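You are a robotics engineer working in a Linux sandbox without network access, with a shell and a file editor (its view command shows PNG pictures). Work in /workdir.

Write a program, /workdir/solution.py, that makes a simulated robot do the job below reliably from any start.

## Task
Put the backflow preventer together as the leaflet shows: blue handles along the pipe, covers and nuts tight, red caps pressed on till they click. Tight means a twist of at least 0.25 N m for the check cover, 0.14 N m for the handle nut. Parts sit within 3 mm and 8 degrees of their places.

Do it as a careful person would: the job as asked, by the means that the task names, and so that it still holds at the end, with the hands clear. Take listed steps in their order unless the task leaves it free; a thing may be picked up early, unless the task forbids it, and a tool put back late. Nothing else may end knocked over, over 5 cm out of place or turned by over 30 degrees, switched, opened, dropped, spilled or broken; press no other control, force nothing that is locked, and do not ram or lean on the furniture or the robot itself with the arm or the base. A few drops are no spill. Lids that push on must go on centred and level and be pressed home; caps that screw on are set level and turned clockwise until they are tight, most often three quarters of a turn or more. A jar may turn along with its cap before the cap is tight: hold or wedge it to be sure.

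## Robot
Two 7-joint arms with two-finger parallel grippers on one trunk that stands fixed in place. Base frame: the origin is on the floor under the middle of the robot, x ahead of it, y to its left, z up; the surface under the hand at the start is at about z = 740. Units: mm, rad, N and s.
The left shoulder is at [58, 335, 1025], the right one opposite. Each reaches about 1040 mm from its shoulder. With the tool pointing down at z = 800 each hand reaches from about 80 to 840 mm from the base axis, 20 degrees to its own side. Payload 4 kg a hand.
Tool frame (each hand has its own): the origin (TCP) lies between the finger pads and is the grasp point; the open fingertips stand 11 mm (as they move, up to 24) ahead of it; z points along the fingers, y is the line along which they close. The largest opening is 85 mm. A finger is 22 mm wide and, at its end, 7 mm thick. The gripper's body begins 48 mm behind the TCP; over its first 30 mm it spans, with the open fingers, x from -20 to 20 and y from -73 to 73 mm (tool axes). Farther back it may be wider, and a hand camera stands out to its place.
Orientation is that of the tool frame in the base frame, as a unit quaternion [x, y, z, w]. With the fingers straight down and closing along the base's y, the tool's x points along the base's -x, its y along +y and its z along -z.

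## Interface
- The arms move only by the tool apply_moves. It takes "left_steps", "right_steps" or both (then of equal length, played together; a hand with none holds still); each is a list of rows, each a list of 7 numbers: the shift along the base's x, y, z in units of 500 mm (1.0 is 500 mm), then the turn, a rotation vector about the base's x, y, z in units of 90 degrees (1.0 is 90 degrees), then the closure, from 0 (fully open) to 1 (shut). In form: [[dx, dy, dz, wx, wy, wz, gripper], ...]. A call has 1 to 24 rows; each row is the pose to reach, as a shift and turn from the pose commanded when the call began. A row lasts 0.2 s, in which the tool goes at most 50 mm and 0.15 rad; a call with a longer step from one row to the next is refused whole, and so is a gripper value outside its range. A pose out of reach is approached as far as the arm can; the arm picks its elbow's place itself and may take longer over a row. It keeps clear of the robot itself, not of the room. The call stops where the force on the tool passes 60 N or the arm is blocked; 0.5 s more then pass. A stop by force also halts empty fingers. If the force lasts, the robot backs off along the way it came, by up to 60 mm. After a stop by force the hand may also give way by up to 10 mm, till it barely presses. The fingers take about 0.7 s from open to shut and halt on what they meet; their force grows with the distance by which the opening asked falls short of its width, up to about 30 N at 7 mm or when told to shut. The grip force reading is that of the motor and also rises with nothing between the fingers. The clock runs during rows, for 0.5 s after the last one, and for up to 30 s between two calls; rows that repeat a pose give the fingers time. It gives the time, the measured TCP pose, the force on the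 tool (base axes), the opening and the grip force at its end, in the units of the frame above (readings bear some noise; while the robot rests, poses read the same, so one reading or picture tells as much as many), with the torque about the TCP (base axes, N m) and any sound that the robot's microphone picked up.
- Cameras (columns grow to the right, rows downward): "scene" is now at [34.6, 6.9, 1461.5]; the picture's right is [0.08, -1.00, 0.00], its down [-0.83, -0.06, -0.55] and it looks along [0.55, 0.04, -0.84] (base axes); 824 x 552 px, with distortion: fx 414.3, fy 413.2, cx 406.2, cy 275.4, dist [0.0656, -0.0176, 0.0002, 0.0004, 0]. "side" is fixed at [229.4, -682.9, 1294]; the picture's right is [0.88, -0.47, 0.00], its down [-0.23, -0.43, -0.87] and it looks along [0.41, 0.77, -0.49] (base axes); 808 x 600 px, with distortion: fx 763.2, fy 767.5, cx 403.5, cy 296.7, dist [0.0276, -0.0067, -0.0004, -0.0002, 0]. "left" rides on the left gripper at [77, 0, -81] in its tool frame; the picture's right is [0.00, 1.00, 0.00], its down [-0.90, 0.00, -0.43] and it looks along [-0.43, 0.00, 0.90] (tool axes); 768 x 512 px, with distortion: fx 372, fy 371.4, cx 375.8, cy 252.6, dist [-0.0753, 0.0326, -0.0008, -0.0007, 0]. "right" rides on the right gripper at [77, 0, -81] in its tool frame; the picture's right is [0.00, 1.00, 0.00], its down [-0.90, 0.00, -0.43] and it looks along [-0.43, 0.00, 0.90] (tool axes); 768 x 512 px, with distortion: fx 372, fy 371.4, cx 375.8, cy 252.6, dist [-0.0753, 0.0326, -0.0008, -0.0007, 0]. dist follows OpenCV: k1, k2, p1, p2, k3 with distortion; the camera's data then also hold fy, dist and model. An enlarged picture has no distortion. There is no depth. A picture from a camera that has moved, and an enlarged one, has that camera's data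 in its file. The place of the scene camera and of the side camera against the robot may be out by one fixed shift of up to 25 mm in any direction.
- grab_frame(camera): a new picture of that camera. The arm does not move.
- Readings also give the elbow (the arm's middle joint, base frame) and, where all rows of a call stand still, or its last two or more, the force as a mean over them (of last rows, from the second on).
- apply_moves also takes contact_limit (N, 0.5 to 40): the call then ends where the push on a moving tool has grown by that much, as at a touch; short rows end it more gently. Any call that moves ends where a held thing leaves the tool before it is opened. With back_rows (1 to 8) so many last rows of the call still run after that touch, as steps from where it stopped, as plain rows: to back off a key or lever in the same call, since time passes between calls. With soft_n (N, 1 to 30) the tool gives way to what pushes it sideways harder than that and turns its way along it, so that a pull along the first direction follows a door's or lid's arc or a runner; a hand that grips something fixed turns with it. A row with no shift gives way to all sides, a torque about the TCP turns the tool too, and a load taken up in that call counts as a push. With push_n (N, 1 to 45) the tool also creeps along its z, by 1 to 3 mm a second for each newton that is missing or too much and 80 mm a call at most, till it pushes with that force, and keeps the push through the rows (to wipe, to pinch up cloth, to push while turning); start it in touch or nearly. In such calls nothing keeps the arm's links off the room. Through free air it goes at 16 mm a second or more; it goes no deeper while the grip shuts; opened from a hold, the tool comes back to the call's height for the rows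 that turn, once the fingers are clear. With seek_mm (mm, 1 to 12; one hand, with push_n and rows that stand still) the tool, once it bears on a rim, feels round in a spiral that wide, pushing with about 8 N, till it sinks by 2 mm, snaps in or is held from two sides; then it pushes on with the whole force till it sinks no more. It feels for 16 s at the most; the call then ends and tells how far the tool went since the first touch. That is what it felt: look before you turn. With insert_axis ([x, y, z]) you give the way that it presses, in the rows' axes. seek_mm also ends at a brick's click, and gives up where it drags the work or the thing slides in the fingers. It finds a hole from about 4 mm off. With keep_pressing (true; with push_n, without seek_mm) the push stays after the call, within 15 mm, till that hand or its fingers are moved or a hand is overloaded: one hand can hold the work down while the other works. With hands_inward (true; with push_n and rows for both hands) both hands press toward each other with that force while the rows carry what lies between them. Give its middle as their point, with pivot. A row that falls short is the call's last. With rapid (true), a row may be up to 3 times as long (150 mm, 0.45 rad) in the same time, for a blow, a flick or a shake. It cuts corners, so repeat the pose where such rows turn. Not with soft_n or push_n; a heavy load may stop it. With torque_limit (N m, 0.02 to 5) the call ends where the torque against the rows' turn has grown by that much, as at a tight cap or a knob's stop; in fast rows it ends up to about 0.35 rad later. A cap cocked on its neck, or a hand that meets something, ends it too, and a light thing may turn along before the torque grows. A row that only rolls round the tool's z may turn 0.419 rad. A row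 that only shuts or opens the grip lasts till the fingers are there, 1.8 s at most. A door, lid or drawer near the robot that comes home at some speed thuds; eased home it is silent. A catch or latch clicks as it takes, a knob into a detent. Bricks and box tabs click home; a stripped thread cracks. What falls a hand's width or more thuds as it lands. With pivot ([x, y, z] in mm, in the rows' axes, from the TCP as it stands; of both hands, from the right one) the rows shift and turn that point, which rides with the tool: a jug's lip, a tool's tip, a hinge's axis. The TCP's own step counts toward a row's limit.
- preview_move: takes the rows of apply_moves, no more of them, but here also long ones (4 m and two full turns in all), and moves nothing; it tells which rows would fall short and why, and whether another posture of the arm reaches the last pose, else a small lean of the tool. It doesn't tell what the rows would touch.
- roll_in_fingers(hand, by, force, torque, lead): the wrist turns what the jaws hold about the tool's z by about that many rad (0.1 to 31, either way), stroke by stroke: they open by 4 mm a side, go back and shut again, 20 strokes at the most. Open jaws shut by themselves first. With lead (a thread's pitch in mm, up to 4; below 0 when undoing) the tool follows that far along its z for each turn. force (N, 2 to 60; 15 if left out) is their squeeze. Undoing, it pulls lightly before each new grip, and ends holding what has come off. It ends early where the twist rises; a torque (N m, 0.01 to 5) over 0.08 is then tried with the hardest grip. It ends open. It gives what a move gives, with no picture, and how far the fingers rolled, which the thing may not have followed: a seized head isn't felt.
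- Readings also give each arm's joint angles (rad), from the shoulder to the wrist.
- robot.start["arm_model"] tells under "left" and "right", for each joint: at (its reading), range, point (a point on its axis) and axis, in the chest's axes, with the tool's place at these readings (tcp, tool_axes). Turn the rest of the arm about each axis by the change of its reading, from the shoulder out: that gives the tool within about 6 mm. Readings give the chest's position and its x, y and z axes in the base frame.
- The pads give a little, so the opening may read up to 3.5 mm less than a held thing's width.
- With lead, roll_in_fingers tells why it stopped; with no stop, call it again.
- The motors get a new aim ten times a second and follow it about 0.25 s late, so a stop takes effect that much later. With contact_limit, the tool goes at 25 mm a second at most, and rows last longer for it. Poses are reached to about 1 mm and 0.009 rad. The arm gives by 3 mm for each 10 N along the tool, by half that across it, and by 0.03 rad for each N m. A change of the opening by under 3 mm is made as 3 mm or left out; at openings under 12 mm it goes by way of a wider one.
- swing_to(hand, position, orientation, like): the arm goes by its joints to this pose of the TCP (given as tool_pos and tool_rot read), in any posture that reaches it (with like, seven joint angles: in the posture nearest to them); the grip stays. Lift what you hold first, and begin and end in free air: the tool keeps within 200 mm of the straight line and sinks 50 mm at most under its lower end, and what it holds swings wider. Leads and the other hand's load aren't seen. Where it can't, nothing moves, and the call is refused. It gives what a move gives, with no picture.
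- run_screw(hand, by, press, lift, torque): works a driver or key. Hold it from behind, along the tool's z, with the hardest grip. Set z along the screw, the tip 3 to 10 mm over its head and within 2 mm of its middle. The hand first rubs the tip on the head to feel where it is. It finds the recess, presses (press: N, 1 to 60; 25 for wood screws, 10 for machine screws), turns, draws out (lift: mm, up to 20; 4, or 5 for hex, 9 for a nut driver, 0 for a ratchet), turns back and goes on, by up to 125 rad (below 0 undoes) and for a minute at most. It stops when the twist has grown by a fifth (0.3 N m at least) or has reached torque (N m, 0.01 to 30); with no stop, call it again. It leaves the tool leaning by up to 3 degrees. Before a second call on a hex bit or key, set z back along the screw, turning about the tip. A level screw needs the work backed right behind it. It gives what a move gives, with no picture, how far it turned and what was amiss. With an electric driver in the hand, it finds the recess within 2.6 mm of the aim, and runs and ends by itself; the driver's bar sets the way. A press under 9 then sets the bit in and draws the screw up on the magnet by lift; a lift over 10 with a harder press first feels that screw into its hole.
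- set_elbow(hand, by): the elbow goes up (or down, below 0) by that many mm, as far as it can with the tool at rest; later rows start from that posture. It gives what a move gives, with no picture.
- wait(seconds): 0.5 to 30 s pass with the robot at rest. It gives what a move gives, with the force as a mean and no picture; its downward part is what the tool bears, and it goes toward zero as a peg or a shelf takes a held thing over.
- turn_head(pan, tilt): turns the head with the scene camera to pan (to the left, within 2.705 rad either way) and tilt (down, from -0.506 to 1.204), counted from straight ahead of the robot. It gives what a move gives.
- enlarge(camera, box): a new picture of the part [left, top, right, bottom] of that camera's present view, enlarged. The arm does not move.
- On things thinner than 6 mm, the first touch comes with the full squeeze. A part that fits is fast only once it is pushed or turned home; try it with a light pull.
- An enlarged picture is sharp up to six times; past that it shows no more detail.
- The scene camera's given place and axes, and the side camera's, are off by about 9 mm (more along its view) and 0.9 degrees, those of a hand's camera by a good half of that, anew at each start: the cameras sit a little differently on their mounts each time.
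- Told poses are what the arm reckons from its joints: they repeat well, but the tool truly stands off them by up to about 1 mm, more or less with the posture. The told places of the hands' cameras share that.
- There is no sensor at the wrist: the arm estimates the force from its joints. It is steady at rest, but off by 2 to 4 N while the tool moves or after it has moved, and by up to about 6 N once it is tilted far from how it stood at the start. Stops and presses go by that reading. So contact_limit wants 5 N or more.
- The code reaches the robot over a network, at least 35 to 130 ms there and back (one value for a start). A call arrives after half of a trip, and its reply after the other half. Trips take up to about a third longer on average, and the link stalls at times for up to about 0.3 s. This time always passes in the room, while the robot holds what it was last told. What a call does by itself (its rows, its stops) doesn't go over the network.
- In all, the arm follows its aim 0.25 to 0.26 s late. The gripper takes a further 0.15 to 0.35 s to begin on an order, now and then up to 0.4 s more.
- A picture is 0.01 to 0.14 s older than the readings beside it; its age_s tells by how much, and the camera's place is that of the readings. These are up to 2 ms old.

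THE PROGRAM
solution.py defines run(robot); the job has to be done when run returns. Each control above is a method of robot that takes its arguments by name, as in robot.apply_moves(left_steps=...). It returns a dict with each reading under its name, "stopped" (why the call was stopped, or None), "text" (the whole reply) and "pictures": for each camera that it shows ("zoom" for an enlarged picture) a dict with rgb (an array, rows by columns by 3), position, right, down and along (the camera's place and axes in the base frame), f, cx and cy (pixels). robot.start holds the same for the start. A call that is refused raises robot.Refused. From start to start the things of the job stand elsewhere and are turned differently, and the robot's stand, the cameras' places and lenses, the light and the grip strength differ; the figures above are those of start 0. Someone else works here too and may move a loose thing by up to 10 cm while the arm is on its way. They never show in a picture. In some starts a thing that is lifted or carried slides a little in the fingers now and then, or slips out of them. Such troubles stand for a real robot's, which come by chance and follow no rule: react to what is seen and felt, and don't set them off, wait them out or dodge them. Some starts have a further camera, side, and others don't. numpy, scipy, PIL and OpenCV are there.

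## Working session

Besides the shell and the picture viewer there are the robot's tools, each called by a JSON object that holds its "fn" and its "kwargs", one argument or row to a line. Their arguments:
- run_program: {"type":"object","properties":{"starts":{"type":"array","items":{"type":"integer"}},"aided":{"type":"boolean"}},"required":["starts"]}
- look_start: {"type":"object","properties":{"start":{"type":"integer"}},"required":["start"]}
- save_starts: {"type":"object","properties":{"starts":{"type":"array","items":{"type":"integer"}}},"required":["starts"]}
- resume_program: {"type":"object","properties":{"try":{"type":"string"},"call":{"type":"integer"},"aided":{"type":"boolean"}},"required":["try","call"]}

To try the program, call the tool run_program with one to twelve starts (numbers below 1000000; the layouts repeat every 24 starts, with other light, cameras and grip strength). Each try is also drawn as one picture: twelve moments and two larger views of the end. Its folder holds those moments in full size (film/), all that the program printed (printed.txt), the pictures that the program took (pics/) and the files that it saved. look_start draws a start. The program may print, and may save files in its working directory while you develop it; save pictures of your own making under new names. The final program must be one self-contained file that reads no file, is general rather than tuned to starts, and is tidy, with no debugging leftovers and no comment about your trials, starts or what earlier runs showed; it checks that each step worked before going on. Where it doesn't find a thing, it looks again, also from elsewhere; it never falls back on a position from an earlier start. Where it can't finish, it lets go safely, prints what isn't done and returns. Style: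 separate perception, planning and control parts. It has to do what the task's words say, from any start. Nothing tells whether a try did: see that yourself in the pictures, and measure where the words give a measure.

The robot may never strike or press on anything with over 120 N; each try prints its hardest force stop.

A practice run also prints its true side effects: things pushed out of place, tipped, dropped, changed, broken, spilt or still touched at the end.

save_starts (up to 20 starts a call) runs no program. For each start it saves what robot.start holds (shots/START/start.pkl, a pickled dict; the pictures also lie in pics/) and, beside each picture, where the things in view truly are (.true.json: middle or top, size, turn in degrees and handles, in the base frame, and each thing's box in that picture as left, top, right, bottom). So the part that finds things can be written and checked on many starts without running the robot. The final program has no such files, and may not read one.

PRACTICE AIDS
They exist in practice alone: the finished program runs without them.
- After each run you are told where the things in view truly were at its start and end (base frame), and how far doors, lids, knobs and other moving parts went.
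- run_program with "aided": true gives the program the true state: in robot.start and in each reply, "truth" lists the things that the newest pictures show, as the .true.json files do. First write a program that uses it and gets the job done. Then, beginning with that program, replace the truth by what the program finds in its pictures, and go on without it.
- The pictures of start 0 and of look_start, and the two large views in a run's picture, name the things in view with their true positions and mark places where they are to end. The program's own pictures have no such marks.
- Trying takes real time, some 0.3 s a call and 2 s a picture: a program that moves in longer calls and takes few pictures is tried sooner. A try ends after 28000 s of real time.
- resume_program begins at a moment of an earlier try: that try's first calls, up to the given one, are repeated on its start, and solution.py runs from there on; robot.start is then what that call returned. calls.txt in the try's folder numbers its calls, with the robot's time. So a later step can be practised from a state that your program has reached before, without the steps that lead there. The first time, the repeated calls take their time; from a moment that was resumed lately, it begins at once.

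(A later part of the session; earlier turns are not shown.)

{"fn": "run_program", "kwargs": {
  "starts": [254,243,225,226,231,239,244,222],
  "aided": false
}}

```text
start 254: the program ran to its end; ended at 2107 s after 758 calls; force stops 0; side effects: none; picture: runs/046_start254/film.png
truly, at the start (base frame, mm): backflow preventer middle [552.0, 17.0, 785.0], turned -9.0 degrees; check seat middle [542.0, 315.0, 764.0], turned -169.0 degrees; check poppet middle [440.0, 366.0, 750.0], turned 85.0 degrees; check spring middle [514.0, 226.0, 747.0], turned 12.0 degrees; cover gasket middle [609.0, 290.0, 761.0], turned -87.0 degrees; tee handle middle [600.0, 440.0, 754.0], turned -86.0 degrees; check seat middle [524.0, -151.0, 762.0], turned 80.0 degrees; check poppet middle [537.0, -300.0, 772.0], turned -173.0 degrees; check spring middle [406.0, -233.0, 756.0], turned 166.0 degrees; cover gasket middle [615.0, -200.0, 761.0], turned -90.0 degrees; tee handle middle [692.0, -185.0, 755.0], turned -50.0 degrees; check cover middle [605.0, 365.0, 768.0], turned -86.0 degrees; handle nut middle [665.0, 444.0, 760.0], turned -86.0 degrees; test cock cap middle [709.0, 226.0, 748.0], turned -75.0 degrees; check cover middle [608.0, -296.0, 769.0], turned 75.0 degrees; handle nut middle [680.0, -350.0, 761.0], turned -90.0 degrees
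truly, at the end (base frame, mm): backflow preventer middle [520.0, -6.0, 785.0], turned -10.0 degrees; check seat middle [561.0, -14.0, 817.0], turned 149.0 degrees; check poppet middle [561.0, -13.0, 825.0], turned -52.0 degrees; check spring middle [563.0, -13.0, 830.0], turned 24.0 degrees; cover gasket middle [561.0, -14.0, 825.0], turned -121.0 degrees; tee handle middle [393.0, 15.0, 813.0], turned 170.0 degrees; check seat middle [478.0, 0.0, 817.0], turned -169.0 degrees; check poppet middle [478.0, 0.0, 825.0], turned -134.0 degrees; check spring middle [479.0, 0.0, 830.0], turned -174.0 degrees; cover gasket middle [478.0, 0.0, 825.0], turned -69.0 degrees; tee handle middle [646.0, -28.0, 813.0], turned -10.0 degrees; check cover middle [478.0, 1.0, 834.0], turned -135.0 degrees; handle nut middle [393.0, 15.0, 822.0], turned -141.0 degrees; test cock cap middle [428.0, -32.0, 804.0], turned -38.0 degrees; check cover middle [561.0, -13.0, 834.0], turned 120.0 degrees; handle nut middle [646.0, -28.0, 822.0], turned -79.0 degrees
Setback at the poppets: the fingers did not close on the poppet as planned
Setback at the poppets: the poppet is not where it was seen
Setback at the poppets: the fingers met something beside the poppet
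Setback at the poppets: the fingers did not close on the poppet as planned
The backflow preventer is put together.

start 243: the program ran to its end; ended at 1872 s after 642 calls; force stops 0; side effects: none; picture: runs/046_start243/film.png
truly, at the start (base frame, mm): backflow preventer middle [614.0, 163.0, 785.0], turned 5.0 degrees; check seat middle [448.0, 352.0, 755.0], turned 137.0 degrees; check poppet middle [503.0, 499.0, 750.0], turned -102.0 degrees; check spring middle [559.0, 549.0, 765.0], turned 46.0 degrees; cover gasket middle [669.0, 408.0, 761.0], turned -90.0 degrees; tee handle middle [669.0, 558.0, 754.0], turned -90.0 degrees; check seat middle [595.0, -100.0, 765.0], turned -90.0 degrees; check poppet middle [569.0, -184.0, 772.0], turned 22.0 degrees; check spring middle [484.0, -67.0, 756.0], turned 81.0 degrees; cover gasket middle [665.0, -100.0, 761.0], turned -90.0 degrees; tee handle middle [665.0, -250.0, 755.0], turned -90.0 degrees; check cover middle [669.0, 483.0, 768.0], turned -90.0 degrees; handle nut middle [734.0, 559.0, 760.0], turned -90.0 degrees; test cock cap middle [710.0, 332.0, 748.0], turned 86.0 degrees; check cover middle [665.0, -175.0, 769.0], turned -90.0 degrees; handle nut middle [730.0, -250.0, 761.0], turned -90.0 degrees
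truly, at the end (base frame, mm): backflow preventer middle [583.0, 147.0, 785.0], turned 6.0 degrees; check seat middle [625.0, 152.0, 817.0], turned 112.0 degrees; check poppet middle [625.0, 152.0, 825.0], turned 53.0 degrees; check spring middle [625.0, 153.0, 830.0], turned -11.0 degrees; cover gasket middle [624.0, 152.0, 825.0], turned -99.0 degrees; tee handle middle [710.0, 161.0, 813.0], turned -171.0 degrees; check seat middle [541.0, 143.0, 817.0], turned -68.0 degrees; check poppet middle [542.0, 142.0, 825.0], turned 60.0 degrees; check spring middle [543.0, 141.0, 830.0], turned 101.0 degrees; cover gasket middle [541.0, 143.0, 825.0], turned -116.0 degrees; tee handle middle [456.0, 133.0, 813.0], turned -172.0 degrees; check cover middle [625.0, 151.0, 834.0], turned -119.0 degrees; handle nut middle [710.0, 161.0, 822.0], turned -108.0 degrees; test cock cap middle [673.0, 116.0, 804.0], turned 63.0 degrees; check cover middle [541.0, 143.0, 834.0], turned -44.0 degrees; handle nut middle [456.0, 133.0, 822.0], turned -44.0 degrees
The backflow preventer is put together.

start 225: the program ran to its end; ended at 1816 s after 634 calls; force stops 0; side effects: none; picture: runs/046_start225/film.png
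truly, at the start (base frame, mm): backflow preventer middle [675.0, 13.0, 785.0], turned 173.0 degrees; check seat middle [541.0, 361.0, 761.0], turned 108.0 degrees; check poppet middle [570.0, 251.0, 772.0], turned -101.0 degrees; check spring middle [452.0, 334.0, 756.0], turned -172.0 degrees; cover gasket middle [675.0, 279.0, 761.0], turned -85.0 degrees; tee handle middle [646.0, 486.0, 753.0], turned 77.0 degrees; check seat middle [596.0, -165.0, 765.0], turned 0.0 degrees; check poppet middle [595.0, -270.0, 776.0], turned -90.0 degrees; check spring middle [460.0, -305.0, 756.0], turned -5.0 degrees; cover gasket middle [665.0, -200.0, 761.0], turned -90.0 degrees; tee handle middle [665.0, -350.0, 755.0], turned -90.0 degrees; check cover middle [662.0, 384.0, 768.0], turned 71.0 degrees; handle nut middle [726.0, 435.0, 760.0], turned -85.0 degrees; test cock cap middle [781.0, 253.0, 757.0], turned 171.0 degrees; check cover middle [665.0, -275.0, 769.0], turned -90.0 degrees; handle nut middle [730.0, -350.0, 761.0], turned -90.0 degrees
truly, at the end (base frame, mm): backflow preventer middle [562.0, -39.0, 785.0], turned 174.0 degrees; check seat middle [520.0, -34.0, 817.0], turned 69.0 degrees; check poppet middle [604.0, -44.0, 825.0], turned -124.0 degrees; check spring middle [522.0, -33.0, 830.0], turned 162.0 degrees; cover gasket middle [520.0, -34.0, 825.0], turned -93.0 degrees; tee handle middle [435.0, -25.0, 813.0], turned -8.0 degrees; check seat middle [603.0, -43.0, 817.0], turned 10.0 degrees; check poppet middle [521.0, -34.0, 825.0], turned -66.0 degrees; check spring middle [605.0, -44.0, 830.0], turned 21.0 degrees; cover gasket middle [603.0, -43.0, 825.0], turned -98.0 degrees; tee handle middle [689.0, -53.0, 813.0], turned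 -4.0 degrees; check cover middle [520.0, -34.0, 834.0], turned 48.0 degrees; handle nut middle [435.0, -25.0, 822.0], turned -153.0 degrees; test cock cap middle [566.0, 1.0, 804.0], turned 145.0 degrees; check cover middle [604.0, -43.0, 834.0], turned -71.0 degrees; handle nut middle [689.0, -53.0, 822.0], turned -75.0 degrees
The backflow preventer is put together.

start 226: the program ran to its end; ended at 1845 s after 672 calls; force stops 0; side effects: none; picture: runs/046_start226/film.png
truly, at the start (base frame, mm): backflow preventer middle [553.0, 201.0, 785.0], turned -167.0 degrees; check seat middle [373.0, 335.0, 755.0], turned 1.0 degrees; check poppet middle [572.0, 522.0, 772.0], turned -95.0 degrees; check spring middle [485.0, 346.0, 756.0], turned -122.0 degrees; cover gasket middle [615.0, 380.0, 761.0], turned -90.0 degrees; tee handle middle [642.0, 525.0, 754.0], turned -111.0 degrees; check seat middle [525.0, -108.0, 765.0], turned -7.0 degrees; check poppet middle [537.0, -199.0, 772.0], turned 178.0 degrees; check spring middle [578.0, -268.0, 766.0], turned 105.0 degrees; cover gasket middle [615.0, -100.0, 761.0], turned -90.0 degrees; tee handle middle [745.0, -235.0, 755.0], turned 81.0 degrees; check cover middle [615.0, 455.0, 768.0], turned -90.0 degrees; handle nut middle [680.0, 530.0, 760.0], turned -90.0 degrees; test cock cap middle [709.0, 567.0, 757.0], turned 134.0 degrees; check cover middle [615.0, -175.0, 769.0], turned -90.0 degrees; handle nut middle [680.0, -250.0, 761.0], turned -90.0 degrees
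truly, at the end (base frame, mm): backflow preventer middle [553.0, 201.0, 785.0], turned -167.0 degrees; check seat middle [594.0, 210.0, 817.0], turned -14.0 degrees; check poppet middle [594.0, 209.0, 825.0], turned -137.0 degrees; check spring middle [594.0, 209.0, 830.0], turned -137.0 degrees; cover gasket middle [512.0, 192.0, 825.0], turned -121.0 degrees; tee handle middle [678.0, 230.0, 813.0], turned -161.0 degrees; check seat middle [512.0, 192.0, 817.0], turned 22.0 degrees; check poppet middle [512.0, 192.0, 825.0], turned -154.0 degrees; check spring middle [513.0, 192.0, 830.0], turned 150.0 degrees; cover gasket middle [593.0, 210.0, 825.0], turned -77.0 degrees; tee handle middle [428.0, 172.0, 813.0], turned 19.0 degrees; check cover middle [594.0, 210.0, 834.0], turned -111.0 degrees; handle nut middle [678.0, 230.0, 822.0], turned -111.0 degrees; test cock cap middle [544.0, 240.0, 804.0], turned 100.0 degrees; check cover middle [512.0, 191.0, 834.0], turned -52.0 degrees; handle nut middle [428.0, 172.0, 822.0], turned -97.0 degrees
Setback at the gaskets: the gasket has moved
Setback at the nuts: the nut is not where it was seen
The backflow preventer is put together.

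start 231: the program ran to its end; ended at 2136 s after 748 calls; force stops 0; side effects: none; picture: runs/046_start231/film.png
truly, at the start (base frame, mm): backflow preventer middle [662.0, -14.0, 785.0], turned -2.0 degrees; check seat middle [545.0, 234.0, 755.0], turned 65.0 degrees; check poppet middle [621.0, 304.0, 772.0], turned 90.0 degrees; check spring middle [660.0, 397.0, 765.0], turned -5.0 degrees; cover gasket middle [709.0, 302.0, 761.0], turned -90.0 degrees; tee handle middle [709.0, 452.0, 754.0], turned -90.0 degrees; check seat middle [636.0, -151.0, 762.0], turned 121.0 degrees; check poppet middle [645.0, -270.0, 776.0], turned -90.0 degrees; check spring middle [550.0, -201.0, 756.0], turned -38.0 degrees; cover gasket middle [715.0, -200.0, 761.0], turned -90.0 degrees; tee handle middle [715.0, -350.0, 755.0], turned -90.0 degrees; check cover middle [709.0, 377.0, 768.0], turned -90.0 degrees; handle nut middle [774.0, 452.0, 760.0], turned -90.0 degrees; test cock cap middle [845.0, 491.0, 757.0], turned -174.0 degrees; check cover middle [715.0, -275.0, 769.0], turned -90.0 degrees; handle nut middle [780.0, -350.0, 761.0], turned -90.0 degrees
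truly, at the end (base frame, mm): backflow preventer middle [533.0, -39.0, 785.0], turned -3.0 degrees; check seat middle [575.0, -41.0, 817.0], turned 45.0 degrees; check poppet middle [576.0, -41.0, 825.0], turned 57.0 degrees; check spring middle [577.0, -40.0, 830.0], turned -39.0 degrees; cover gasket middle [575.0, -41.0, 825.0], turned -95.0 degrees; tee handle middle [405.0, -33.0, 813.0], turned -178.0 degrees; check seat middle [491.0, -36.0, 817.0], turned -139.0 degrees; check poppet middle [490.0, -36.0, 825.0], turned -62.0 degrees; check spring middle [490.0, -36.0, 830.0], turned -24.0 degrees; cover gasket middle [491.0, -37.0, 825.0], turned 14.0 degrees; tee handle middle [661.0, -44.0, 813.0], turned 3.0 degrees; check cover middle [575.0, -40.0, 834.0], turned -128.0 degrees; handle nut middle [405.0, -33.0, 822.0], turned -147.0 degrees; test cock cap middle [531.0, -79.0, 804.0], turned 125.0 degrees; check cover middle [491.0, -37.0, 834.0], turned -68.0 degrees; handle nut middle [661.0, -44.0, 822.0], turned -74.0 degrees
Setback at the seats: the seat has moved
Setback at the seats: the seat is not where it was seen
Setback at the nuts: the nut is not where it was seen
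The backflow preventer is put together.

start 239: the program ran to its end; ended at 1702 s after 646 calls; force stops 0; side effects: none; picture: runs/046_start239/film.png
truly, at the start (base frame, mm): backflow preventer middle [609.0, 132.0, 785.0], turned -145.0 degrees; check seat middle [506.0, 376.0, 764.0], turned 125.0 degrees; check poppet middle [473.0, 549.0, 763.0], turned -10.0 degrees; check spring middle [578.0, 557.0, 765.0], turned 148.0 degrees; cover gasket middle [615.0, 380.0, 761.0], turned -90.0 degrees; tee handle middle [663.0, 386.0, 754.0], turned -91.0 degrees; check seat middle [546.0, -70.0, 765.0], turned -10.0 degrees; check poppet middle [545.0, -170.0, 776.0], turned -90.0 degrees; check spring middle [575.0, -271.0, 766.0], turned 142.0 degrees; cover gasket middle [615.0, -100.0, 761.0], turned -90.0 degrees; tee handle middle [615.0, -250.0, 755.0], turned -90.0 degrees; check cover middle [613.0, 490.0, 768.0], turned 30.0 degrees; handle nut middle [680.0, 530.0, 760.0], turned -90.0 degrees; test cock cap middle [711.0, 406.0, 757.0], turned 174.0 degrees; check cover middle [615.0, -175.0, 769.0], turned -90.0 degrees; handle nut middle [680.0, -250.0, 761.0], turned -90.0 degrees
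truly, at the end (base frame, mm): backflow preventer middle [609.0, 132.0, 785.0], turned -145.0 degrees; check seat middle [644.0, 155.0, 817.0], turned 116.0 degrees; check poppet middle [644.0, 155.0, 825.0], turned -51.0 degrees; check spring middle [644.0, 154.0, 830.0], turned 116.0 degrees; cover gasket middle [643.0, 155.0, 825.0], turned -85.0 degrees; tee handle middle [714.0, 204.0, 813.0], turned -146.0 degrees; check seat middle [575.0, 107.0, 817.0], turned -4.0 degrees; check poppet middle [576.0, 108.0, 825.0], turned -70.0 degrees; check spring middle [576.0, 107.0, 830.0], turned 168.0 degrees; cover gasket middle [575.0, 107.0, 825.0], turned -57.0 degrees; tee handle middle [504.0, 59.0, 813.0], turned -145.0 degrees; check cover middle [644.0, 156.0, 834.0], turned 14.0 degrees; handle nut middle [714.0, 205.0, 822.0], turned -107.0 degrees; test cock cap middle [657.0, 214.0, 804.0], turned 153.0 degrees; check cover middle [575.0, 108.0, 834.0], turned -61.0 degrees; handle nut middle [504.0, 58.0, 822.0], turned -61.0 degrees
Setback at the nuts: the nut is not where it was seen
The backflow preventer is put together.

start 244: the program ran to its end; ended at 1884 s after 730 calls; force stops 0; side effects: none; picture: runs/046_start244/film.png
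truly, at the start (base frame, mm): backflow preventer middle [635.0, 207.0, 785.0], turned 4.0 degrees; check seat middle [519.0, 423.0, 764.0], turned 44.0 degrees; check poppet middle [457.0, 382.0, 763.0], turned -54.0 degrees; check spring middle [498.0, 317.0, 747.0], turned -5.0 degrees; cover gasket middle [615.0, 380.0, 761.0], turned -90.0 degrees; tee handle middle [674.0, 603.0, 749.0], turned 1.0 degrees; check seat middle [545.0, -100.0, 765.0], turned -90.0 degrees; check poppet middle [530.0, -7.0, 750.0], turned 48.0 degrees; check spring middle [463.0, -143.0, 756.0], turned 121.0 degrees; cover gasket middle [615.0, -100.0, 761.0], turned -90.0 degrees; tee handle middle [682.0, -128.0, 755.0], turned 129.0 degrees; check cover middle [625.0, 483.0, 768.0], turned -160.0 degrees; handle nut middle [680.0, 530.0, 760.0], turned -90.0 degrees; test cock cap middle [709.0, 444.0, 757.0], turned -110.0 degrees; check cover middle [598.0, -210.0, 769.0], turned 29.0 degrees; handle nut middle [680.0, -250.0, 761.0], turned -90.0 degrees
truly, at the end (base frame, mm): backflow preventer middle [577.0, 154.0, 785.0], turned 5.0 degrees; check seat middle [619.0, 157.0, 817.0], turned 6.0 degrees; check poppet middle [536.0, 150.0, 825.0], turned -81.0 degrees; check spring middle [619.0, 155.0, 830.0], turned -49.0 degrees; cover gasket middle [619.0, 157.0, 825.0], turned -118.0 degrees; tee handle middle [704.0, 165.0, 813.0], turned 5.0 degrees; check seat middle [535.0, 150.0, 817.0], turned -71.0 degrees; check poppet middle [619.0, 156.0, 825.0], turned 107.0 degrees; check spring middle [537.0, 150.0, 830.0], turned 142.0 degrees; cover gasket middle [535.0, 150.0, 825.0], turned -59.0 degrees; tee handle middle [449.0, 142.0, 813.0], turned -169.0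 degrees; check cover middle [619.0, 157.0, 834.0], turned 174.0 degrees; handle nut middle [705.0, 165.0, 822.0], turned -109.0 degrees; test cock cap middle [666.0, 121.0, 804.0], turned -137.0 degrees; check cover middle [535.0, 150.0, 834.0], turned 73.0 degrees; handle nut middle [449.0, 142.0, 822.0], turned -50.0 degrees
Setback at the caps: stopped in row 7 (left hand): the held thing left the tool; the commanded pose is now the measured one
The backflow preventer is put together.

start 222: the program ran to its end; ended at 1689 s after 654 calls; force stops 0; side effects: none; picture: runs/046_start222/film.png
truly, at the start (base frame, mm): backflow preventer middle [595.0, 32.0, 785.0], turned 33.0 degrees; check seat middle [418.0, 236.0, 755.0], turned -27.0 degrees; check poppet middle [473.0, 536.0, 750.0], turned -101.0 degrees; check spring middle [522.0, 310.0, 765.0], turned 161.0 degrees; cover gasket middle [615.0, 280.0, 761.0], turned -90.0 degrees; tee handle middle [697.0, 494.0, 752.0], turned 95.0 degrees; check seat middle [555.0, -214.0, 765.0], turned 177.0 degrees; check poppet middle [545.0, -270.0, 776.0], turned -90.0 degrees; check spring middle [356.0, -378.0, 756.0], turned -156.0 degrees; cover gasket middle [615.0, -200.0, 761.0], turned -90.0 degrees; tee handle middle [740.0, -235.0, 755.0], turned 168.0 degrees; check cover middle [615.0, 355.0, 768.0], turned -90.0 degrees; handle nut middle [680.0, 430.0, 760.0], turned -90.0 degrees; test cock cap middle [689.0, 282.0, 757.0], turned 67.0 degrees; check cover middle [615.0, -275.0, 769.0], turned -90.0 degrees; handle nut middle [680.0, -350.0, 761.0], turned -90.0 degrees
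truly, at the end (base frame, mm): backflow preventer middle [572.0, 45.0, 785.0], turned 32.0 degrees; check seat middle [607.0, 67.0, 817.0], turned -40.0 degrees; check poppet middle [608.0, 67.0, 825.0], turned -62.0 degrees; check spring middle [608.0, 67.0, 830.0], turned 139.0 degrees; cover gasket middle [608.0, 68.0, 825.0], turned -102.0 degrees; tee handle middle [680.0, 114.0, 813.0], turned 38.0 degrees; check seat middle [536.0, 22.0, 817.0], turned -165.0 degrees; check poppet middle [537.0, 22.0, 825.0], turned -72.0 degrees; check spring middle [538.0, 23.0, 830.0], turned -126.0 degrees; cover gasket middle [536.0, 22.0, 825.0], turned -41.0 degrees; tee handle middle [464.0, -24.0, 813.0], turned -148.0 degrees; check cover middle [607.0, 68.0, 834.0], turned -125.0 degrees; handle nut middle [680.0, 114.0, 822.0], turned -111.0 degrees; test cock cap middle [666.0, 57.0, 804.0], turned 40.0 degrees; check cover middle [536.0, 22.0, 834.0], turned -65.0 degrees; handle nut middle [464.0, -24.0, 822.0], turned -66.0 degrees
The backflow preventer is put together.
```

```bash
cd /workdir; md5sum solution.py final_solution.py; ls runs/046_start254; cat runs/046_start254/printed.txt; python3 -c "
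import cv2; print(cv2.imread('runs/046_start254/film.png').shape)"; ls runs/046_start254/film; ls runs/046_start254/pics | tail -4
```

```text
513664db9e3bb425213b26fd9cf114fe  solution.py
513664db9e3bb425213b26fd9cf114fe  final_solution.py
calls.txt
film
film.png
pics
printed.txt
solution.py
Setback at the poppets: the fingers did not close on the poppet as planned
Setback at the poppets: the poppet is not where it was seen
Setback at the poppets: the fingers met something beside the poppet
Setback at the poppets: the fingers did not close on the poppet as planned
The backflow preventer is put together.
(1000, 1280, 3)
00_0s.png
01_50s.png
02_105s.png
03_176s.png
04_277s.png
05_427s.png
06_669s.png
07_836s.png
08_1046s.png
09_1328s.png
10_1701s.png
11_2107s.png
799_right.json
799_right.png
822_zoom.json
822_zoom.png
```

View /workdir/runs/046_start254/film.png

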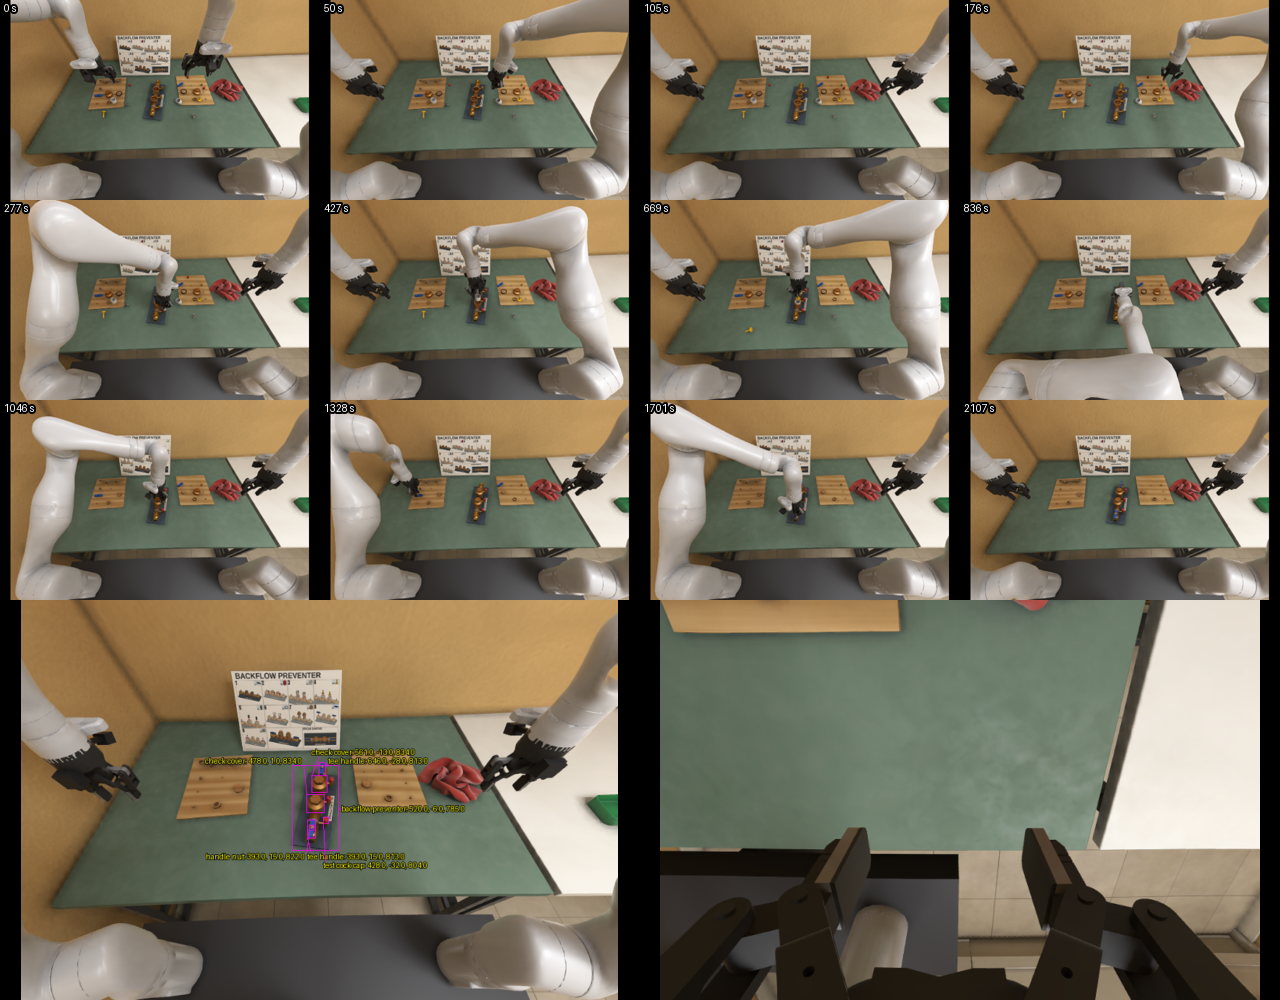

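```bash
cd /workdir && ls -l --time-style=full-iso runs/046_*/film.png | awk '{print $6,$7,$9}'; rm -f tmp/a.png; cat > endcrop.py <<'E'
import cv2,glob,sys,numpy as np
ims=[]
for d in sorted(glob.glob(f'runs/{sys.argv[1]}_*')):
    im=cv2.imread(sorted(glob.glob(d+'/film/*.png'))[-1]); hsv=cv2.cvtColor(cv2.GaussianBlur(im,(3,3),0),cv2.COLOR_BGR2HSV)
    m=(hsv[...,0]>100)&(hsv[...,0]<125)&(hsv[...,1]>140)&(hsv[...,2]>70)
    m=cv2.morphologyEx(np.uint8(m),cv2.MORPH_OPEN,np.ones((2,2))); v,u=np.nonzero(m); lo=v>np.percentile(v,60)
    c=np.array([np.median(u[lo]),np.median(v[lo])-22]); r=66; s=200/r
    o=cv2.warpAffine(im,np.array([[s,0,-(c[0]-r)*s],[0,s,-(c[1]-r)*s]]),(400,400),flags=cv2.INTER_CUBIC)
    cv2.putText(o,d[9:],(4,18),0,0.6,(255,255,255),2); ims.append(o)
while len(ims)%4: ims.append(ims[0]*0)
cv2.imwrite('tmp/a.png',np.vstack([np.hstack(ims[k:k+4]) for k in range(0,len(ims),4)]))
E
python3 endcrop.py 046
```

```text
1970-01-01 00:00:00.000000000 runs/046_start222/film.png
1970-01-01 00:00:00.000000000 runs/046_start225/film.png
1970-01-01 00:00:00.000000000 runs/046_start226/film.png
1970-01-01 00:00:00.000000000 runs/046_start231/film.png
1970-01-01 00:00:00.000000000 runs/046_start239/film.png
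1970-01-01 00:00:00.000000000 runs/046_start243/film.png
1970-01-01 00:00:00.000000000 runs/046_start244/film.png
1970-01-01 00:00:00.000000000 runs/046_start254/film.png
```

View /workdir/tmp/a.png

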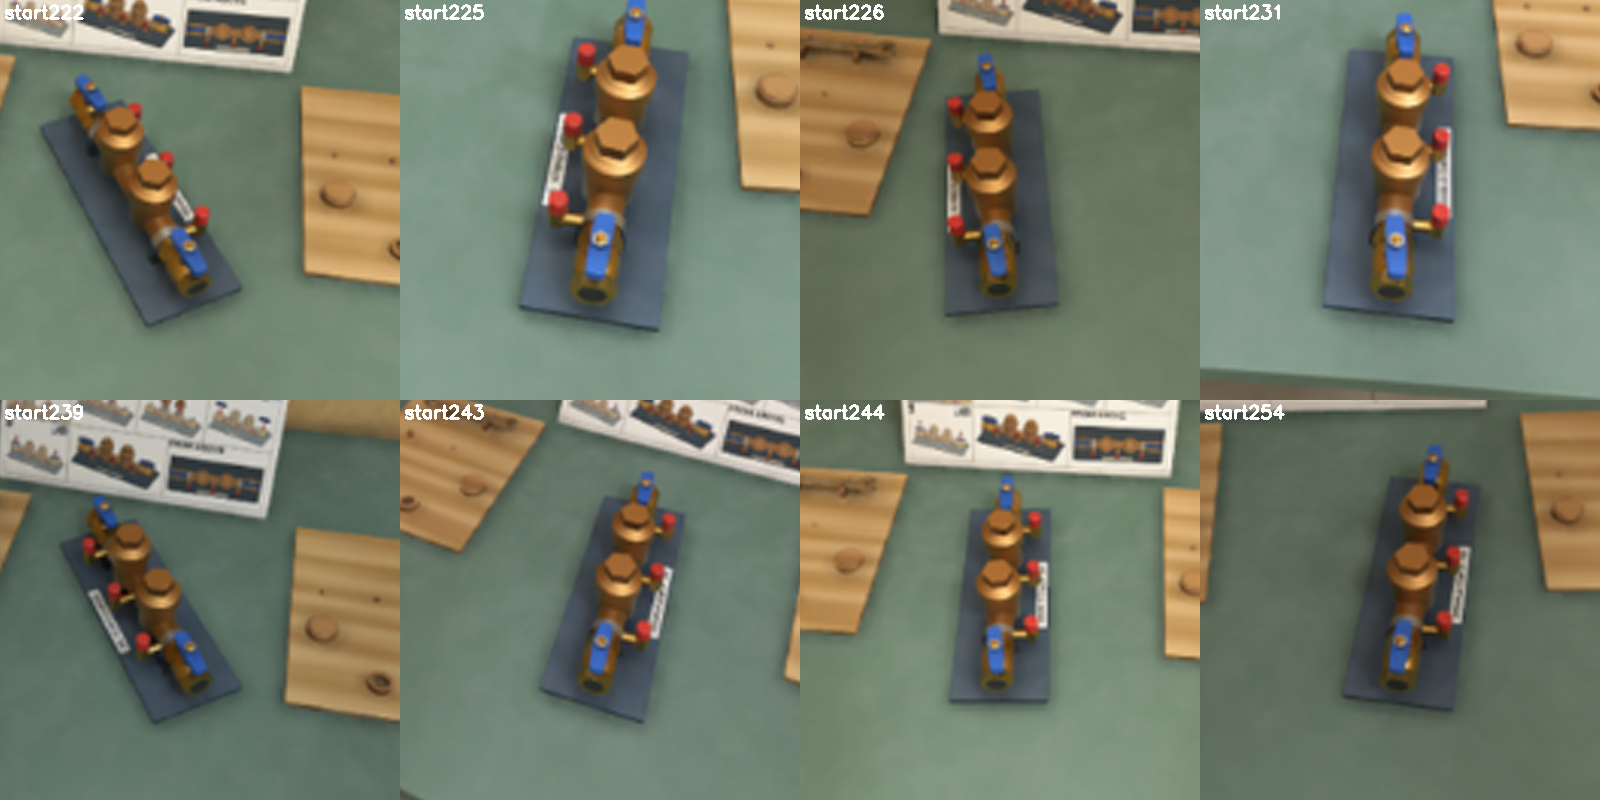

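{"fn": "run_program", "kwargs": {
  "starts": [240,224,227,233,234,235,238,228],
  "aided": false
}}

```text
start 240: the program ran to its end; ended at 1860 s after 665 calls; force stops 0; side effects: none; picture: runs/047_start240/film.png
truly, at the start (base frame, mm): backflow preventer middle [610.0, 91.0, 785.0], turned -29.0 degrees; check seat middle [568.0, 498.0, 764.0], turned 109.0 degrees; check poppet middle [516.0, 315.0, 763.0], turned 71.0 degrees; check spring middle [434.0, 358.0, 756.0], turned 89.0 degrees; cover gasket middle [665.0, 330.0, 761.0], turned -90.0 degrees; tee handle middle [669.0, 538.0, 752.0], turned -149.0 degrees; check seat middle [595.0, -150.0, 765.0], turned -90.0 degrees; check poppet middle [595.0, -220.0, 776.0], turned -90.0 degrees; check spring middle [478.0, -208.0, 756.0], turned -13.0 degrees; cover gasket middle [665.0, -150.0, 761.0], turned -90.0 degrees; tee handle middle [810.0, -99.0, 752.0], turned 104.0 degrees; check cover middle [665.0, 405.0, 768.0], turned -90.0 degrees; handle nut middle [730.0, 480.0, 760.0], turned -90.0 degrees; test cock cap middle [738.0, 320.0, 757.0], turned -106.0 degrees; check cover middle [665.0, -225.0, 769.0], turned -90.0 degrees; handle nut middle [730.0, -300.0, 761.0], turned -90.0 degrees
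truly, at the end (base frame, mm): backflow preventer middle [566.0, 111.0, 785.0], turned -30.0 degrees; check seat middle [603.0, 91.0, 817.0], turned 66.0 degrees; check poppet middle [604.0, 91.0, 825.0], turned 41.0 degrees; check spring middle [604.0, 90.0, 830.0], turned 55.0 degrees; cover gasket middle [603.0, 90.0, 825.0], turned -148.0 degrees; tee handle middle [677.0, 48.0, 813.0], turned 155.0 degrees; check seat middle [529.0, 132.0, 817.0], turned -59.0 degrees; check poppet middle [530.0, 132.0, 825.0], turned -56.0 degrees; check spring middle [531.0, 133.0, 830.0], turned 11.0 degrees; cover gasket middle [529.0, 132.0, 825.0], turned -61.0 degrees; tee handle middle [454.0, 174.0, 813.0], turned -24.0 degrees; check cover middle [602.0, 91.0, 834.0], turned -125.0 degrees; handle nut middle [677.0, 48.0, 822.0], turned -129.0 degrees; test cock cap middle [621.0, 34.0, 804.0], turned -135.0 degrees; check cover middle [529.0, 132.0, 834.0], turned -49.0 degrees; handle nut middle [454.0, 174.0, 822.0], turned -52.0 degrees
The backflow preventer is put together.

start 224: the program ran to its end; ended at 2015 s after 675 calls; force stops 0; side effects: none; picture: runs/047_start224/film.png
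truly, at the start (base frame, mm): backflow preventer middle [621.0, 202.0, 785.0], turned -87.0 degrees; check seat middle [483.0, 447.0, 760.0], turned -121.0 degrees; check poppet middle [446.0, 359.0, 750.0], turned -81.0 degrees; check spring middle [573.0, 553.0, 765.0], turned -72.0 degrees; cover gasket middle [615.0, 430.0, 761.0], turned -90.0 degrees; tee handle middle [615.0, 580.0, 754.0], turned -90.0 degrees; check seat middle [538.0, 5.0, 760.0], turned 18.0 degrees; check poppet middle [545.0, -120.0, 776.0], turned -90.0 degrees; check spring middle [369.0, -73.0, 756.0], turned 171.0 degrees; cover gasket middle [615.0, -50.0, 761.0], turned -90.0 degrees; tee handle middle [687.0, -167.0, 755.0], turned -177.0 degrees; check cover middle [684.0, 504.0, 768.0], turned -1.0 degrees; handle nut middle [680.0, 580.0, 760.0], turned -90.0 degrees; test cock cap middle [654.0, 618.0, 757.0], turned -54.0 degrees; check cover middle [615.0, -125.0, 769.0], turned -90.0 degrees; handle nut middle [680.0, -200.0, 761.0], turned -90.0 degrees
truly, at the end (base frame, mm): backflow preventer middle [525.0, 194.0, 785.0], turned -87.0 degrees; check seat middle [527.0, 152.0, 817.0], turned 166.0 degrees; check poppet middle [523.0, 236.0, 825.0], turned 74.0 degrees; check spring middle [525.0, 237.0, 830.0], turned -96.0 degrees; cover gasket middle [523.0, 236.0, 825.0], turned -130.0 degrees; tee handle middle [519.0, 322.0, 813.0], turned 98.0 degrees; check seat middle [523.0, 236.0, 817.0], turned 81.0 degrees; check poppet middle [528.0, 152.0, 825.0], turned -71.0 degrees; check spring middle [529.0, 153.0, 830.0], turned 179.0 degrees; cover gasket middle [528.0, 152.0, 825.0], turned -59.0 degrees; tee handle middle [532.0, 66.0, 813.0], turned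 -82.0 degrees; check cover middle [523.0, 236.0, 834.0], turned -47.0 degrees; handle nut middle [519.0, 322.0, 822.0], turned -95.0 degrees; test cock cap middle [481.0, 278.0, 804.0], turned -96.0 degrees; check cover middle [527.0, 152.0, 834.0], turned -47.0 degrees; handle nut middle [532.0, 66.0, 822.0], turned -50.0 degrees
The backflow preventer is put together.

start 227: the program ran to its end; ended at 1828 s after 718 calls; force stops 0; side effects: none; picture: runs/047_start227/film.png
truly, at the start (base frame, mm): backflow preventer middle [609.0, -42.0, 785.0], turned 28.0 degrees; check seat middle [479.0, 212.0, 755.0], turned 25.0 degrees; check poppet middle [585.0, 270.0, 772.0], turned 52.0 degrees; check spring middle [584.0, 169.0, 747.0], turned -1.0 degrees; cover gasket middle [663.0, 233.0, 761.0], turned -91.0 degrees; tee handle middle [635.0, 405.0, 754.0], turned 54.0 degrees; check seat middle [593.0, -215.0, 765.0], turned -148.0 degrees; check poppet middle [574.0, -351.0, 772.0], turned 151.0 degrees; check spring middle [541.0, -412.0, 756.0], turned 133.0 degrees; cover gasket middle [665.0, -250.0, 761.0], turned -90.0 degrees; tee handle middle [807.0, -333.0, 755.0], turned -71.0 degrees; check cover middle [664.0, 308.0, 768.0], turned -91.0 degrees; handle nut middle [730.0, 382.0, 760.0], turned -91.0 degrees; test cock cap middle [746.0, 265.0, 757.0], turned 139.0 degrees; check cover middle [665.0, -325.0, 769.0], turned -90.0 degrees; handle nut middle [730.0, -400.0, 761.0], turned -90.0 degrees
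truly, at the end (base frame, mm): backflow preventer middle [549.0, -17.0, 785.0], turned 28.0 degrees; check seat middle [512.0, -37.0, 817.0], turned -8.0 degrees; check poppet middle [512.0, -36.0, 825.0], turned 22.0 degrees; check spring middle [588.0, 4.0, 830.0], turned -68.0 degrees; cover gasket middle [512.0, -37.0, 825.0], turned -80.0 degrees; tee handle middle [662.0, 42.0, 813.0], turned 33.0 degrees; check seat middle [587.0, 3.0, 817.0], turned -136.0 degrees; check poppet middle [587.0, 3.0, 825.0], turned 176.0 degrees; check spring middle [512.0, -35.0, 830.0], turned 174.0 degrees; cover gasket middle [586.0, 2.0, 825.0], turned -78.0 degrees; tee handle middle [436.0, -77.0, 813.0], turned -146.0 degrees; check cover middle [512.0, -37.0, 834.0], turned -122.0 degrees; handle nut middle [662.0, 42.0, 822.0], turned -131.0 degrees; test cock cap middle [492.0, -93.0, 804.0], turned 91.0 degrees; check cover middle [586.0, 2.0, 834.0], turned -71.0 degrees; handle nut middle [436.0, -77.0, 822.0], turned -72.0 degrees
Setback at the seats: the seat has moved
Setback at the seats: the seat is not where it was seen
Setback at the nuts: the nut is not where it was seen
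The backflow preventer is put together.

start 233: the program ran to its end; ended at 1743 s after 680 calls; force stops 0; side effects: none; picture: runs/047_start233/film.png
truly, at the start (base frame, mm): backflow preventer middle [627.0, 42.0, 785.0], turned 39.0 degrees; check seat middle [455.0, 364.0, 755.0], turned 169.0 degrees; check poppet middle [518.0, 444.0, 763.0], turned 10.0 degrees; check spring middle [575.0, 285.0, 765.0], turned 49.0 degrees; cover gasket middle [665.0, 280.0, 761.0], turned -90.0 degrees; tee handle middle [685.0, 425.0, 754.0], turned -94.0 degrees; check seat middle [572.0, -210.0, 765.0], turned 108.0 degrees; check poppet middle [595.0, -270.0, 776.0], turned -90.0 degrees; check spring middle [551.0, -139.0, 747.0], turned -174.0 degrees; cover gasket middle [665.0, -200.0, 761.0], turned -90.0 degrees; tee handle middle [794.0, -282.0, 755.0], turned 166.0 degrees; check cover middle [665.0, 355.0, 768.0], turned -90.0 degrees; handle nut middle [730.0, 430.0, 760.0], turned -90.0 degrees; test cock cap middle [768.0, 378.0, 757.0], turned -88.0 degrees; check cover middle [665.0, -275.0, 769.0], turned -90.0 degrees; handle nut middle [730.0, -350.0, 761.0], turned -90.0 degrees
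truly, at the end (base frame, mm): backflow preventer middle [588.0, 47.0, 785.0], turned 39.0 degrees; check seat middle [621.0, 73.0, 817.0], turned 146.0 degrees; check poppet middle [621.0, 72.0, 825.0], turned -25.0 degrees; check spring middle [621.0, 71.0, 830.0], turned 34.0 degrees; cover gasket middle [621.0, 73.0, 825.0], turned -127.0 degrees; tee handle middle [688.0, 127.0, 813.0], turned -135.0 degrees; check seat middle [556.0, 20.0, 817.0], turned 130.0 degrees; check poppet middle [557.0, 20.0, 825.0], turned -50.0 degrees; check spring middle [557.0, 20.0, 830.0], turned 2.0 degrees; cover gasket middle [556.0, 20.0, 825.0], turned -66.0 degrees; tee handle middle [488.0, -34.0, 813.0], turned -140.0 degrees; check cover middle [621.0, 73.0, 834.0], turned -115.0 degrees; handle nut middle [688.0, 127.0, 822.0], turned -116.0 degrees; test cock cap middle [680.0, 70.0, 804.0], turned -112.0 degrees; check cover middle [556.0, 20.0, 834.0], turned -56.0 degrees; handle nut middle [489.0, -34.0, 822.0], turned -55.0 degrees
Setback at the caps: the cap is not in the hand
The backflow preventer is put together.

start 234: the program ran to its end; ended at 2182 s after 826 calls; force stops 0; side effects: none; picture: runs/047_start234/film.png
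truly, at the start (base frame, mm): backflow preventer middle [558.0, 93.0, 785.0], turned -168.0 degrees; check seat middle [493.0, 468.0, 761.0], turned -89.0 degrees; check poppet middle [460.0, 410.0, 763.0], turned -5.0 degrees; check spring middle [391.0, 295.0, 756.0], turned -50.0 degrees; cover gasket middle [616.0, 271.0, 761.0], turned -91.0 degrees; tee handle middle [742.0, 495.0, 745.0], turned 152.0 degrees; check seat middle [526.0, -204.0, 765.0], turned 82.0 degrees; check poppet middle [545.0, -270.0, 776.0], turned -90.0 degrees; check spring middle [487.0, -267.0, 756.0], turned -133.0 degrees; cover gasket middle [615.0, -200.0, 761.0], turned -90.0 degrees; tee handle middle [615.0, -350.0, 755.0], turned -90.0 degrees; check cover middle [619.0, 479.0, 767.0], turned 123.0 degrees; handle nut middle [682.0, 420.0, 760.0], turned -90.0 degrees; test cock cap middle [716.0, 300.0, 757.0], turned 33.0 degrees; check cover middle [615.0, -275.0, 769.0], turned -90.0 degrees; handle nut middle [680.0, -350.0, 761.0], turned -90.0 degrees
truly, at the end (base frame, mm): backflow preventer middle [558.0, 93.0, 785.0], turned -168.0 degrees; check seat middle [599.0, 102.0, 817.0], turned 164.0 degrees; check poppet middle [599.0, 101.0, 825.0], turned -33.0 degrees; check spring middle [598.0, 100.0, 830.0], turned -62.0 degrees; cover gasket middle [598.0, 102.0, 825.0], turned -110.0 degrees; tee handle middle [683.0, 120.0, 813.0], turned -166.0 degrees; check seat middle [517.0, 84.0, 817.0], turned 107.0 degrees; check poppet middle [517.0, 84.0, 825.0], turned -62.0 degrees; check spring middle [517.0, 85.0, 830.0], turned -102.0 degrees; cover gasket middle [516.0, 84.0, 825.0], turned -21.0 degrees; tee handle middle [433.0, 66.0, 813.0], turned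 17.0 degrees; check cover middle [599.0, 102.0, 834.0], turned 66.0 degrees; handle nut middle [683.0, 120.0, 822.0], turned -118.0 degrees; test cock cap middle [634.0, 150.0, 804.0], turned 11.0 degrees; check cover middle [517.0, 84.0, 834.0], turned -54.0 degrees; handle nut middle [433.0, 66.0, 822.0], turned -59.0 degrees
Setback at the gaskets: the gasket has swung round in the fingers
While clearing the right hand: a pose was out of reach
Setback at the gaskets: stopped in row 15 (left hand): the held thing left the tool; the commanded pose is now the measured one
Setback at the nuts: stopped in row 13 (right hand): the held thing left the tool; the commanded pose is now the measured one
The backflow preventer is put together.

start 235: the program ran to its end; ended at 1993 s after 828 calls; force stops 0; side effects: none; picture: runs/047_start235/film.png
truly, at the start (base frame, mm): backflow preventer middle [591.0, 38.0, 785.0], turned -71.0 degrees; check seat middle [423.0, 235.0, 755.0], turned -10.0 degrees; check poppet middle [570.0, 429.0, 772.0], turned 8.0 degrees; check spring middle [487.0, 437.0, 756.0], turned -115.0 degrees; cover gasket middle [615.0, 280.0, 761.0], turned -90.0 degrees; tee handle middle [615.0, 430.0, 754.0], turned -90.0 degrees; check seat middle [545.0, -200.0, 765.0], turned -90.0 degrees; check poppet middle [545.0, -270.0, 776.0], turned -90.0 degrees; check spring middle [516.0, -379.0, 766.0], turned -53.0 degrees; cover gasket middle [615.0, -200.0, 761.0], turned -90.0 degrees; tee handle middle [753.0, -288.0, 755.0], turned -47.0 degrees; check cover middle [615.0, 355.0, 768.0], turned -90.0 degrees; handle nut middle [680.0, 430.0, 760.0], turned -90.0 degrees; test cock cap middle [673.0, 228.0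, 749.0], turned -175.0 degrees; check cover middle [615.0, -275.0, 769.0], turned -90.0 degrees; handle nut middle [680.0, -350.0, 761.0], turned -90.0 degrees
truly, at the end (base frame, mm): backflow preventer middle [591.0, 38.0, 785.0], turned -71.0 degrees; check seat middle [578.0, 78.0, 817.0], turned -19.0 degrees; check poppet middle [578.0, 78.0, 825.0], turned -30.0 degrees; check spring middle [605.0, 0.0, 830.0], turned -163.0 degrees; cover gasket middle [604.0, -2.0, 825.0], turned -144.0 degrees; tee handle middle [550.0, 160.0, 813.0], turned 109.0 degrees; check seat middle [604.0, -1.0, 817.0], turned -70.0 degrees; check poppet middle [605.0, -1.0, 825.0], turned -71.0 degrees; check spring middle [580.0, 78.0, 830.0], turned -1.0 degrees; cover gasket middle [577.0, 78.0, 825.0], turned -55.0 degrees; tee handle middle [631.0, -84.0, 813.0], turned 109.0 degrees; check cover middle [604.0, -2.0, 834.0], turned -124.0 degrees; handle nut middle [550.0, 159.0, 822.0], turned -126.0 degrees; test cock cap middle [526.0, 107.0, 804.0], turned -83.0 degrees; check cover middle [578.0, 78.0, 834.0], turned -63.0 degrees; handle nut middle [632.0, -83.0, 822.0], turned -78.0 degrees
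Setback at the springs: stopped in row 7 (right hand): the held thing left the tool; the commanded pose is now the measured one
Setback at the gaskets: the gasket has not come off its peg
Setback at the nuts: no nut was found
Setback at the nuts: the nut has slipped from the hand
The backflow preventer is put together.

start 238: the program ran to its end; ended at 2009 s after 724 calls; force stops 0; side effects: none; picture: runs/047_start238/film.png
truly, at the start (base frame, mm): backflow preventer middle [649.0, -11.0, 785.0], turned 33.0 degrees; check seat middle [541.0, 357.0, 762.0], turned -17.0 degrees; check poppet middle [498.0, 286.0, 763.0], turned 122.0 degrees; check spring middle [526.0, 428.0, 747.0], turned -92.0 degrees; cover gasket middle [665.0, 230.0, 761.0], turned -90.0 degrees; tee handle middle [711.0, 445.0, 751.0], turned -38.0 degrees; check seat middle [587.0, -252.0, 764.0], turned -132.0 degrees; check poppet middle [570.0, -177.0, 763.0], turned 10.0 degrees; check spring middle [483.0, -225.0, 756.0], turned -147.0 degrees; cover gasket middle [660.0, -238.0, 761.0], turned -91.0 degrees; tee handle middle [775.0, -345.0, 754.0], turned 125.0 degrees; check cover middle [665.0, 305.0, 768.0], turned -90.0 degrees; handle nut middle [730.0, 380.0, 760.0], turned -90.0 degrees; test cock cap middle [732.0, 347.0, 757.0], turned -116.0 degrees; check cover middle [659.0, -313.0, 768.0], turned -91.0 degrees; handle nut middle [722.0, -389.0, 760.0], turned -91.0 degrees
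truly, at the end (base frame, mm): backflow preventer middle [561.0, 6.0, 785.0], turned 34.0 degrees; check seat middle [525.0, -17.0, 817.0], turned -56.0 degrees; check poppet middle [596.0, 29.0, 825.0], turned 87.0 degrees; check spring middle [594.0, 29.0, 830.0], turned -112.0 degrees; cover gasket middle [596.0, 29.0, 825.0], turned -129.0 degrees; tee handle middle [667.0, 76.0, 813.0], turned 38.0 degrees; check seat middle [596.0, 29.0, 817.0], turned -116.0 degrees; check poppet middle [525.0, -17.0, 825.0], turned -43.0 degrees; check spring middle [526.0, -17.0, 830.0], turned -131.0 degrees; cover gasket middle [525.0, -18.0, 825.0], turned 14.0 degrees; tee handle middle [454.0, -65.0, 813.0], turned -142.0 degrees; check cover middle [526.0, -17.0, 834.0], turned -137.0 degrees; handle nut middle [667.0, 76.0, 822.0], turned -126.0 degrees; test cock cap middle [654.0, 20.0, 804.0], turned -145.0 degrees; check cover middle [596.0, 29.0, 834.0], turned 138.0 degrees; handle nut middle [454.0, -65.0, 822.0], turned -80.0 degrees
Setback at the covers: the spring is no longer seen at its place
Setback at the nuts: the nut is not where it was seen
The backflow preventer is put together.

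start 228: the program ran to its end; ended at 1995 s after 833 calls; force stops 0; side effects: none; picture: runs/047_start228/film.png
truly, at the start (base frame, mm): backflow preventer middle [598.0, 28.0, 785.0], turned 27.0 degrees; check seat middle [375.0, 339.0, 755.0], turned 54.0 degrees; check poppet middle [507.0, 214.0, 772.0], turned -61.0 degrees; check spring middle [488.0, 443.0, 756.0], turned -97.0 degrees; cover gasket middle [615.0, 230.0, 761.0], turned -90.0 degrees; tee handle middle [668.0, 443.0, 751.0], turned -128.0 degrees; check seat middle [532.0, -204.0, 764.0], turned -115.0 degrees; check poppet middle [541.0, -313.0, 776.0], turned -85.0 degrees; check spring middle [516.0, -398.0, 765.0], turned -37.0 degrees; cover gasket middle [604.0, -236.0, 761.0], turned -85.0 degrees; tee handle middle [707.0, -321.0, 754.0], turned 166.0 degrees; check cover middle [615.0, 305.0, 768.0], turned -90.0 degrees; handle nut middle [680.0, 380.0, 760.0], turned -90.0 degrees; test cock cap middle [675.0, 205.0, 757.0], turned 139.0 degrees; check cover middle [601.0, -310.0, 768.0], turned -99.0 degrees; handle nut middle [683.0, -379.0, 760.0], turned -85.0 degrees
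truly, at the end (base frame, mm): backflow preventer middle [556.0, 34.0, 785.0], turned 28.0 degrees; check seat middle [519.0, 13.0, 817.0], turned 21.0 degrees; check poppet middle [520.0, 13.0, 825.0], turned -77.0 degrees; check spring middle [521.0, 14.0, 830.0], turned -141.0 degrees; cover gasket middle [519.0, 13.0, 825.0], turned -129.0 degrees; tee handle middle [669.0, 94.0, 813.0], turned -146.0 degrees; check seat middle [593.0, 53.0, 817.0], turned -91.0 degrees; check poppet middle [593.0, 54.0, 825.0], turned -40.0 degrees; check spring middle [594.0, 54.0, 830.0], turned 18.0 degrees; cover gasket middle [593.0, 54.0, 825.0], turned -78.0 degrees; tee handle middle [444.0, -27.0, 813.0], turned -146.0 degrees; check cover middle [593.0, 53.0, 834.0], turned -131.0 degrees; handle nut middle [669.0, 94.0, 822.0], turned -116.0 degrees; test cock cap middle [651.0, 39.0, 804.0], turned 125.0 degrees; check cover middle [520.0, 14.0, 834.0], turned -53.0 degrees; handle nut middle [444.0, -27.0, 822.0], turned -56.0 degrees
Setback at the seats: the seat has moved
Setback at the seats: the seat is not where it was seen
Setback at the gaskets: stopped in row 10 (right hand): the held thing left the tool; the commanded pose is now the measured one
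Setback at the gaskets: the gasket is not in the hand
The backflow preventer is put together.
```

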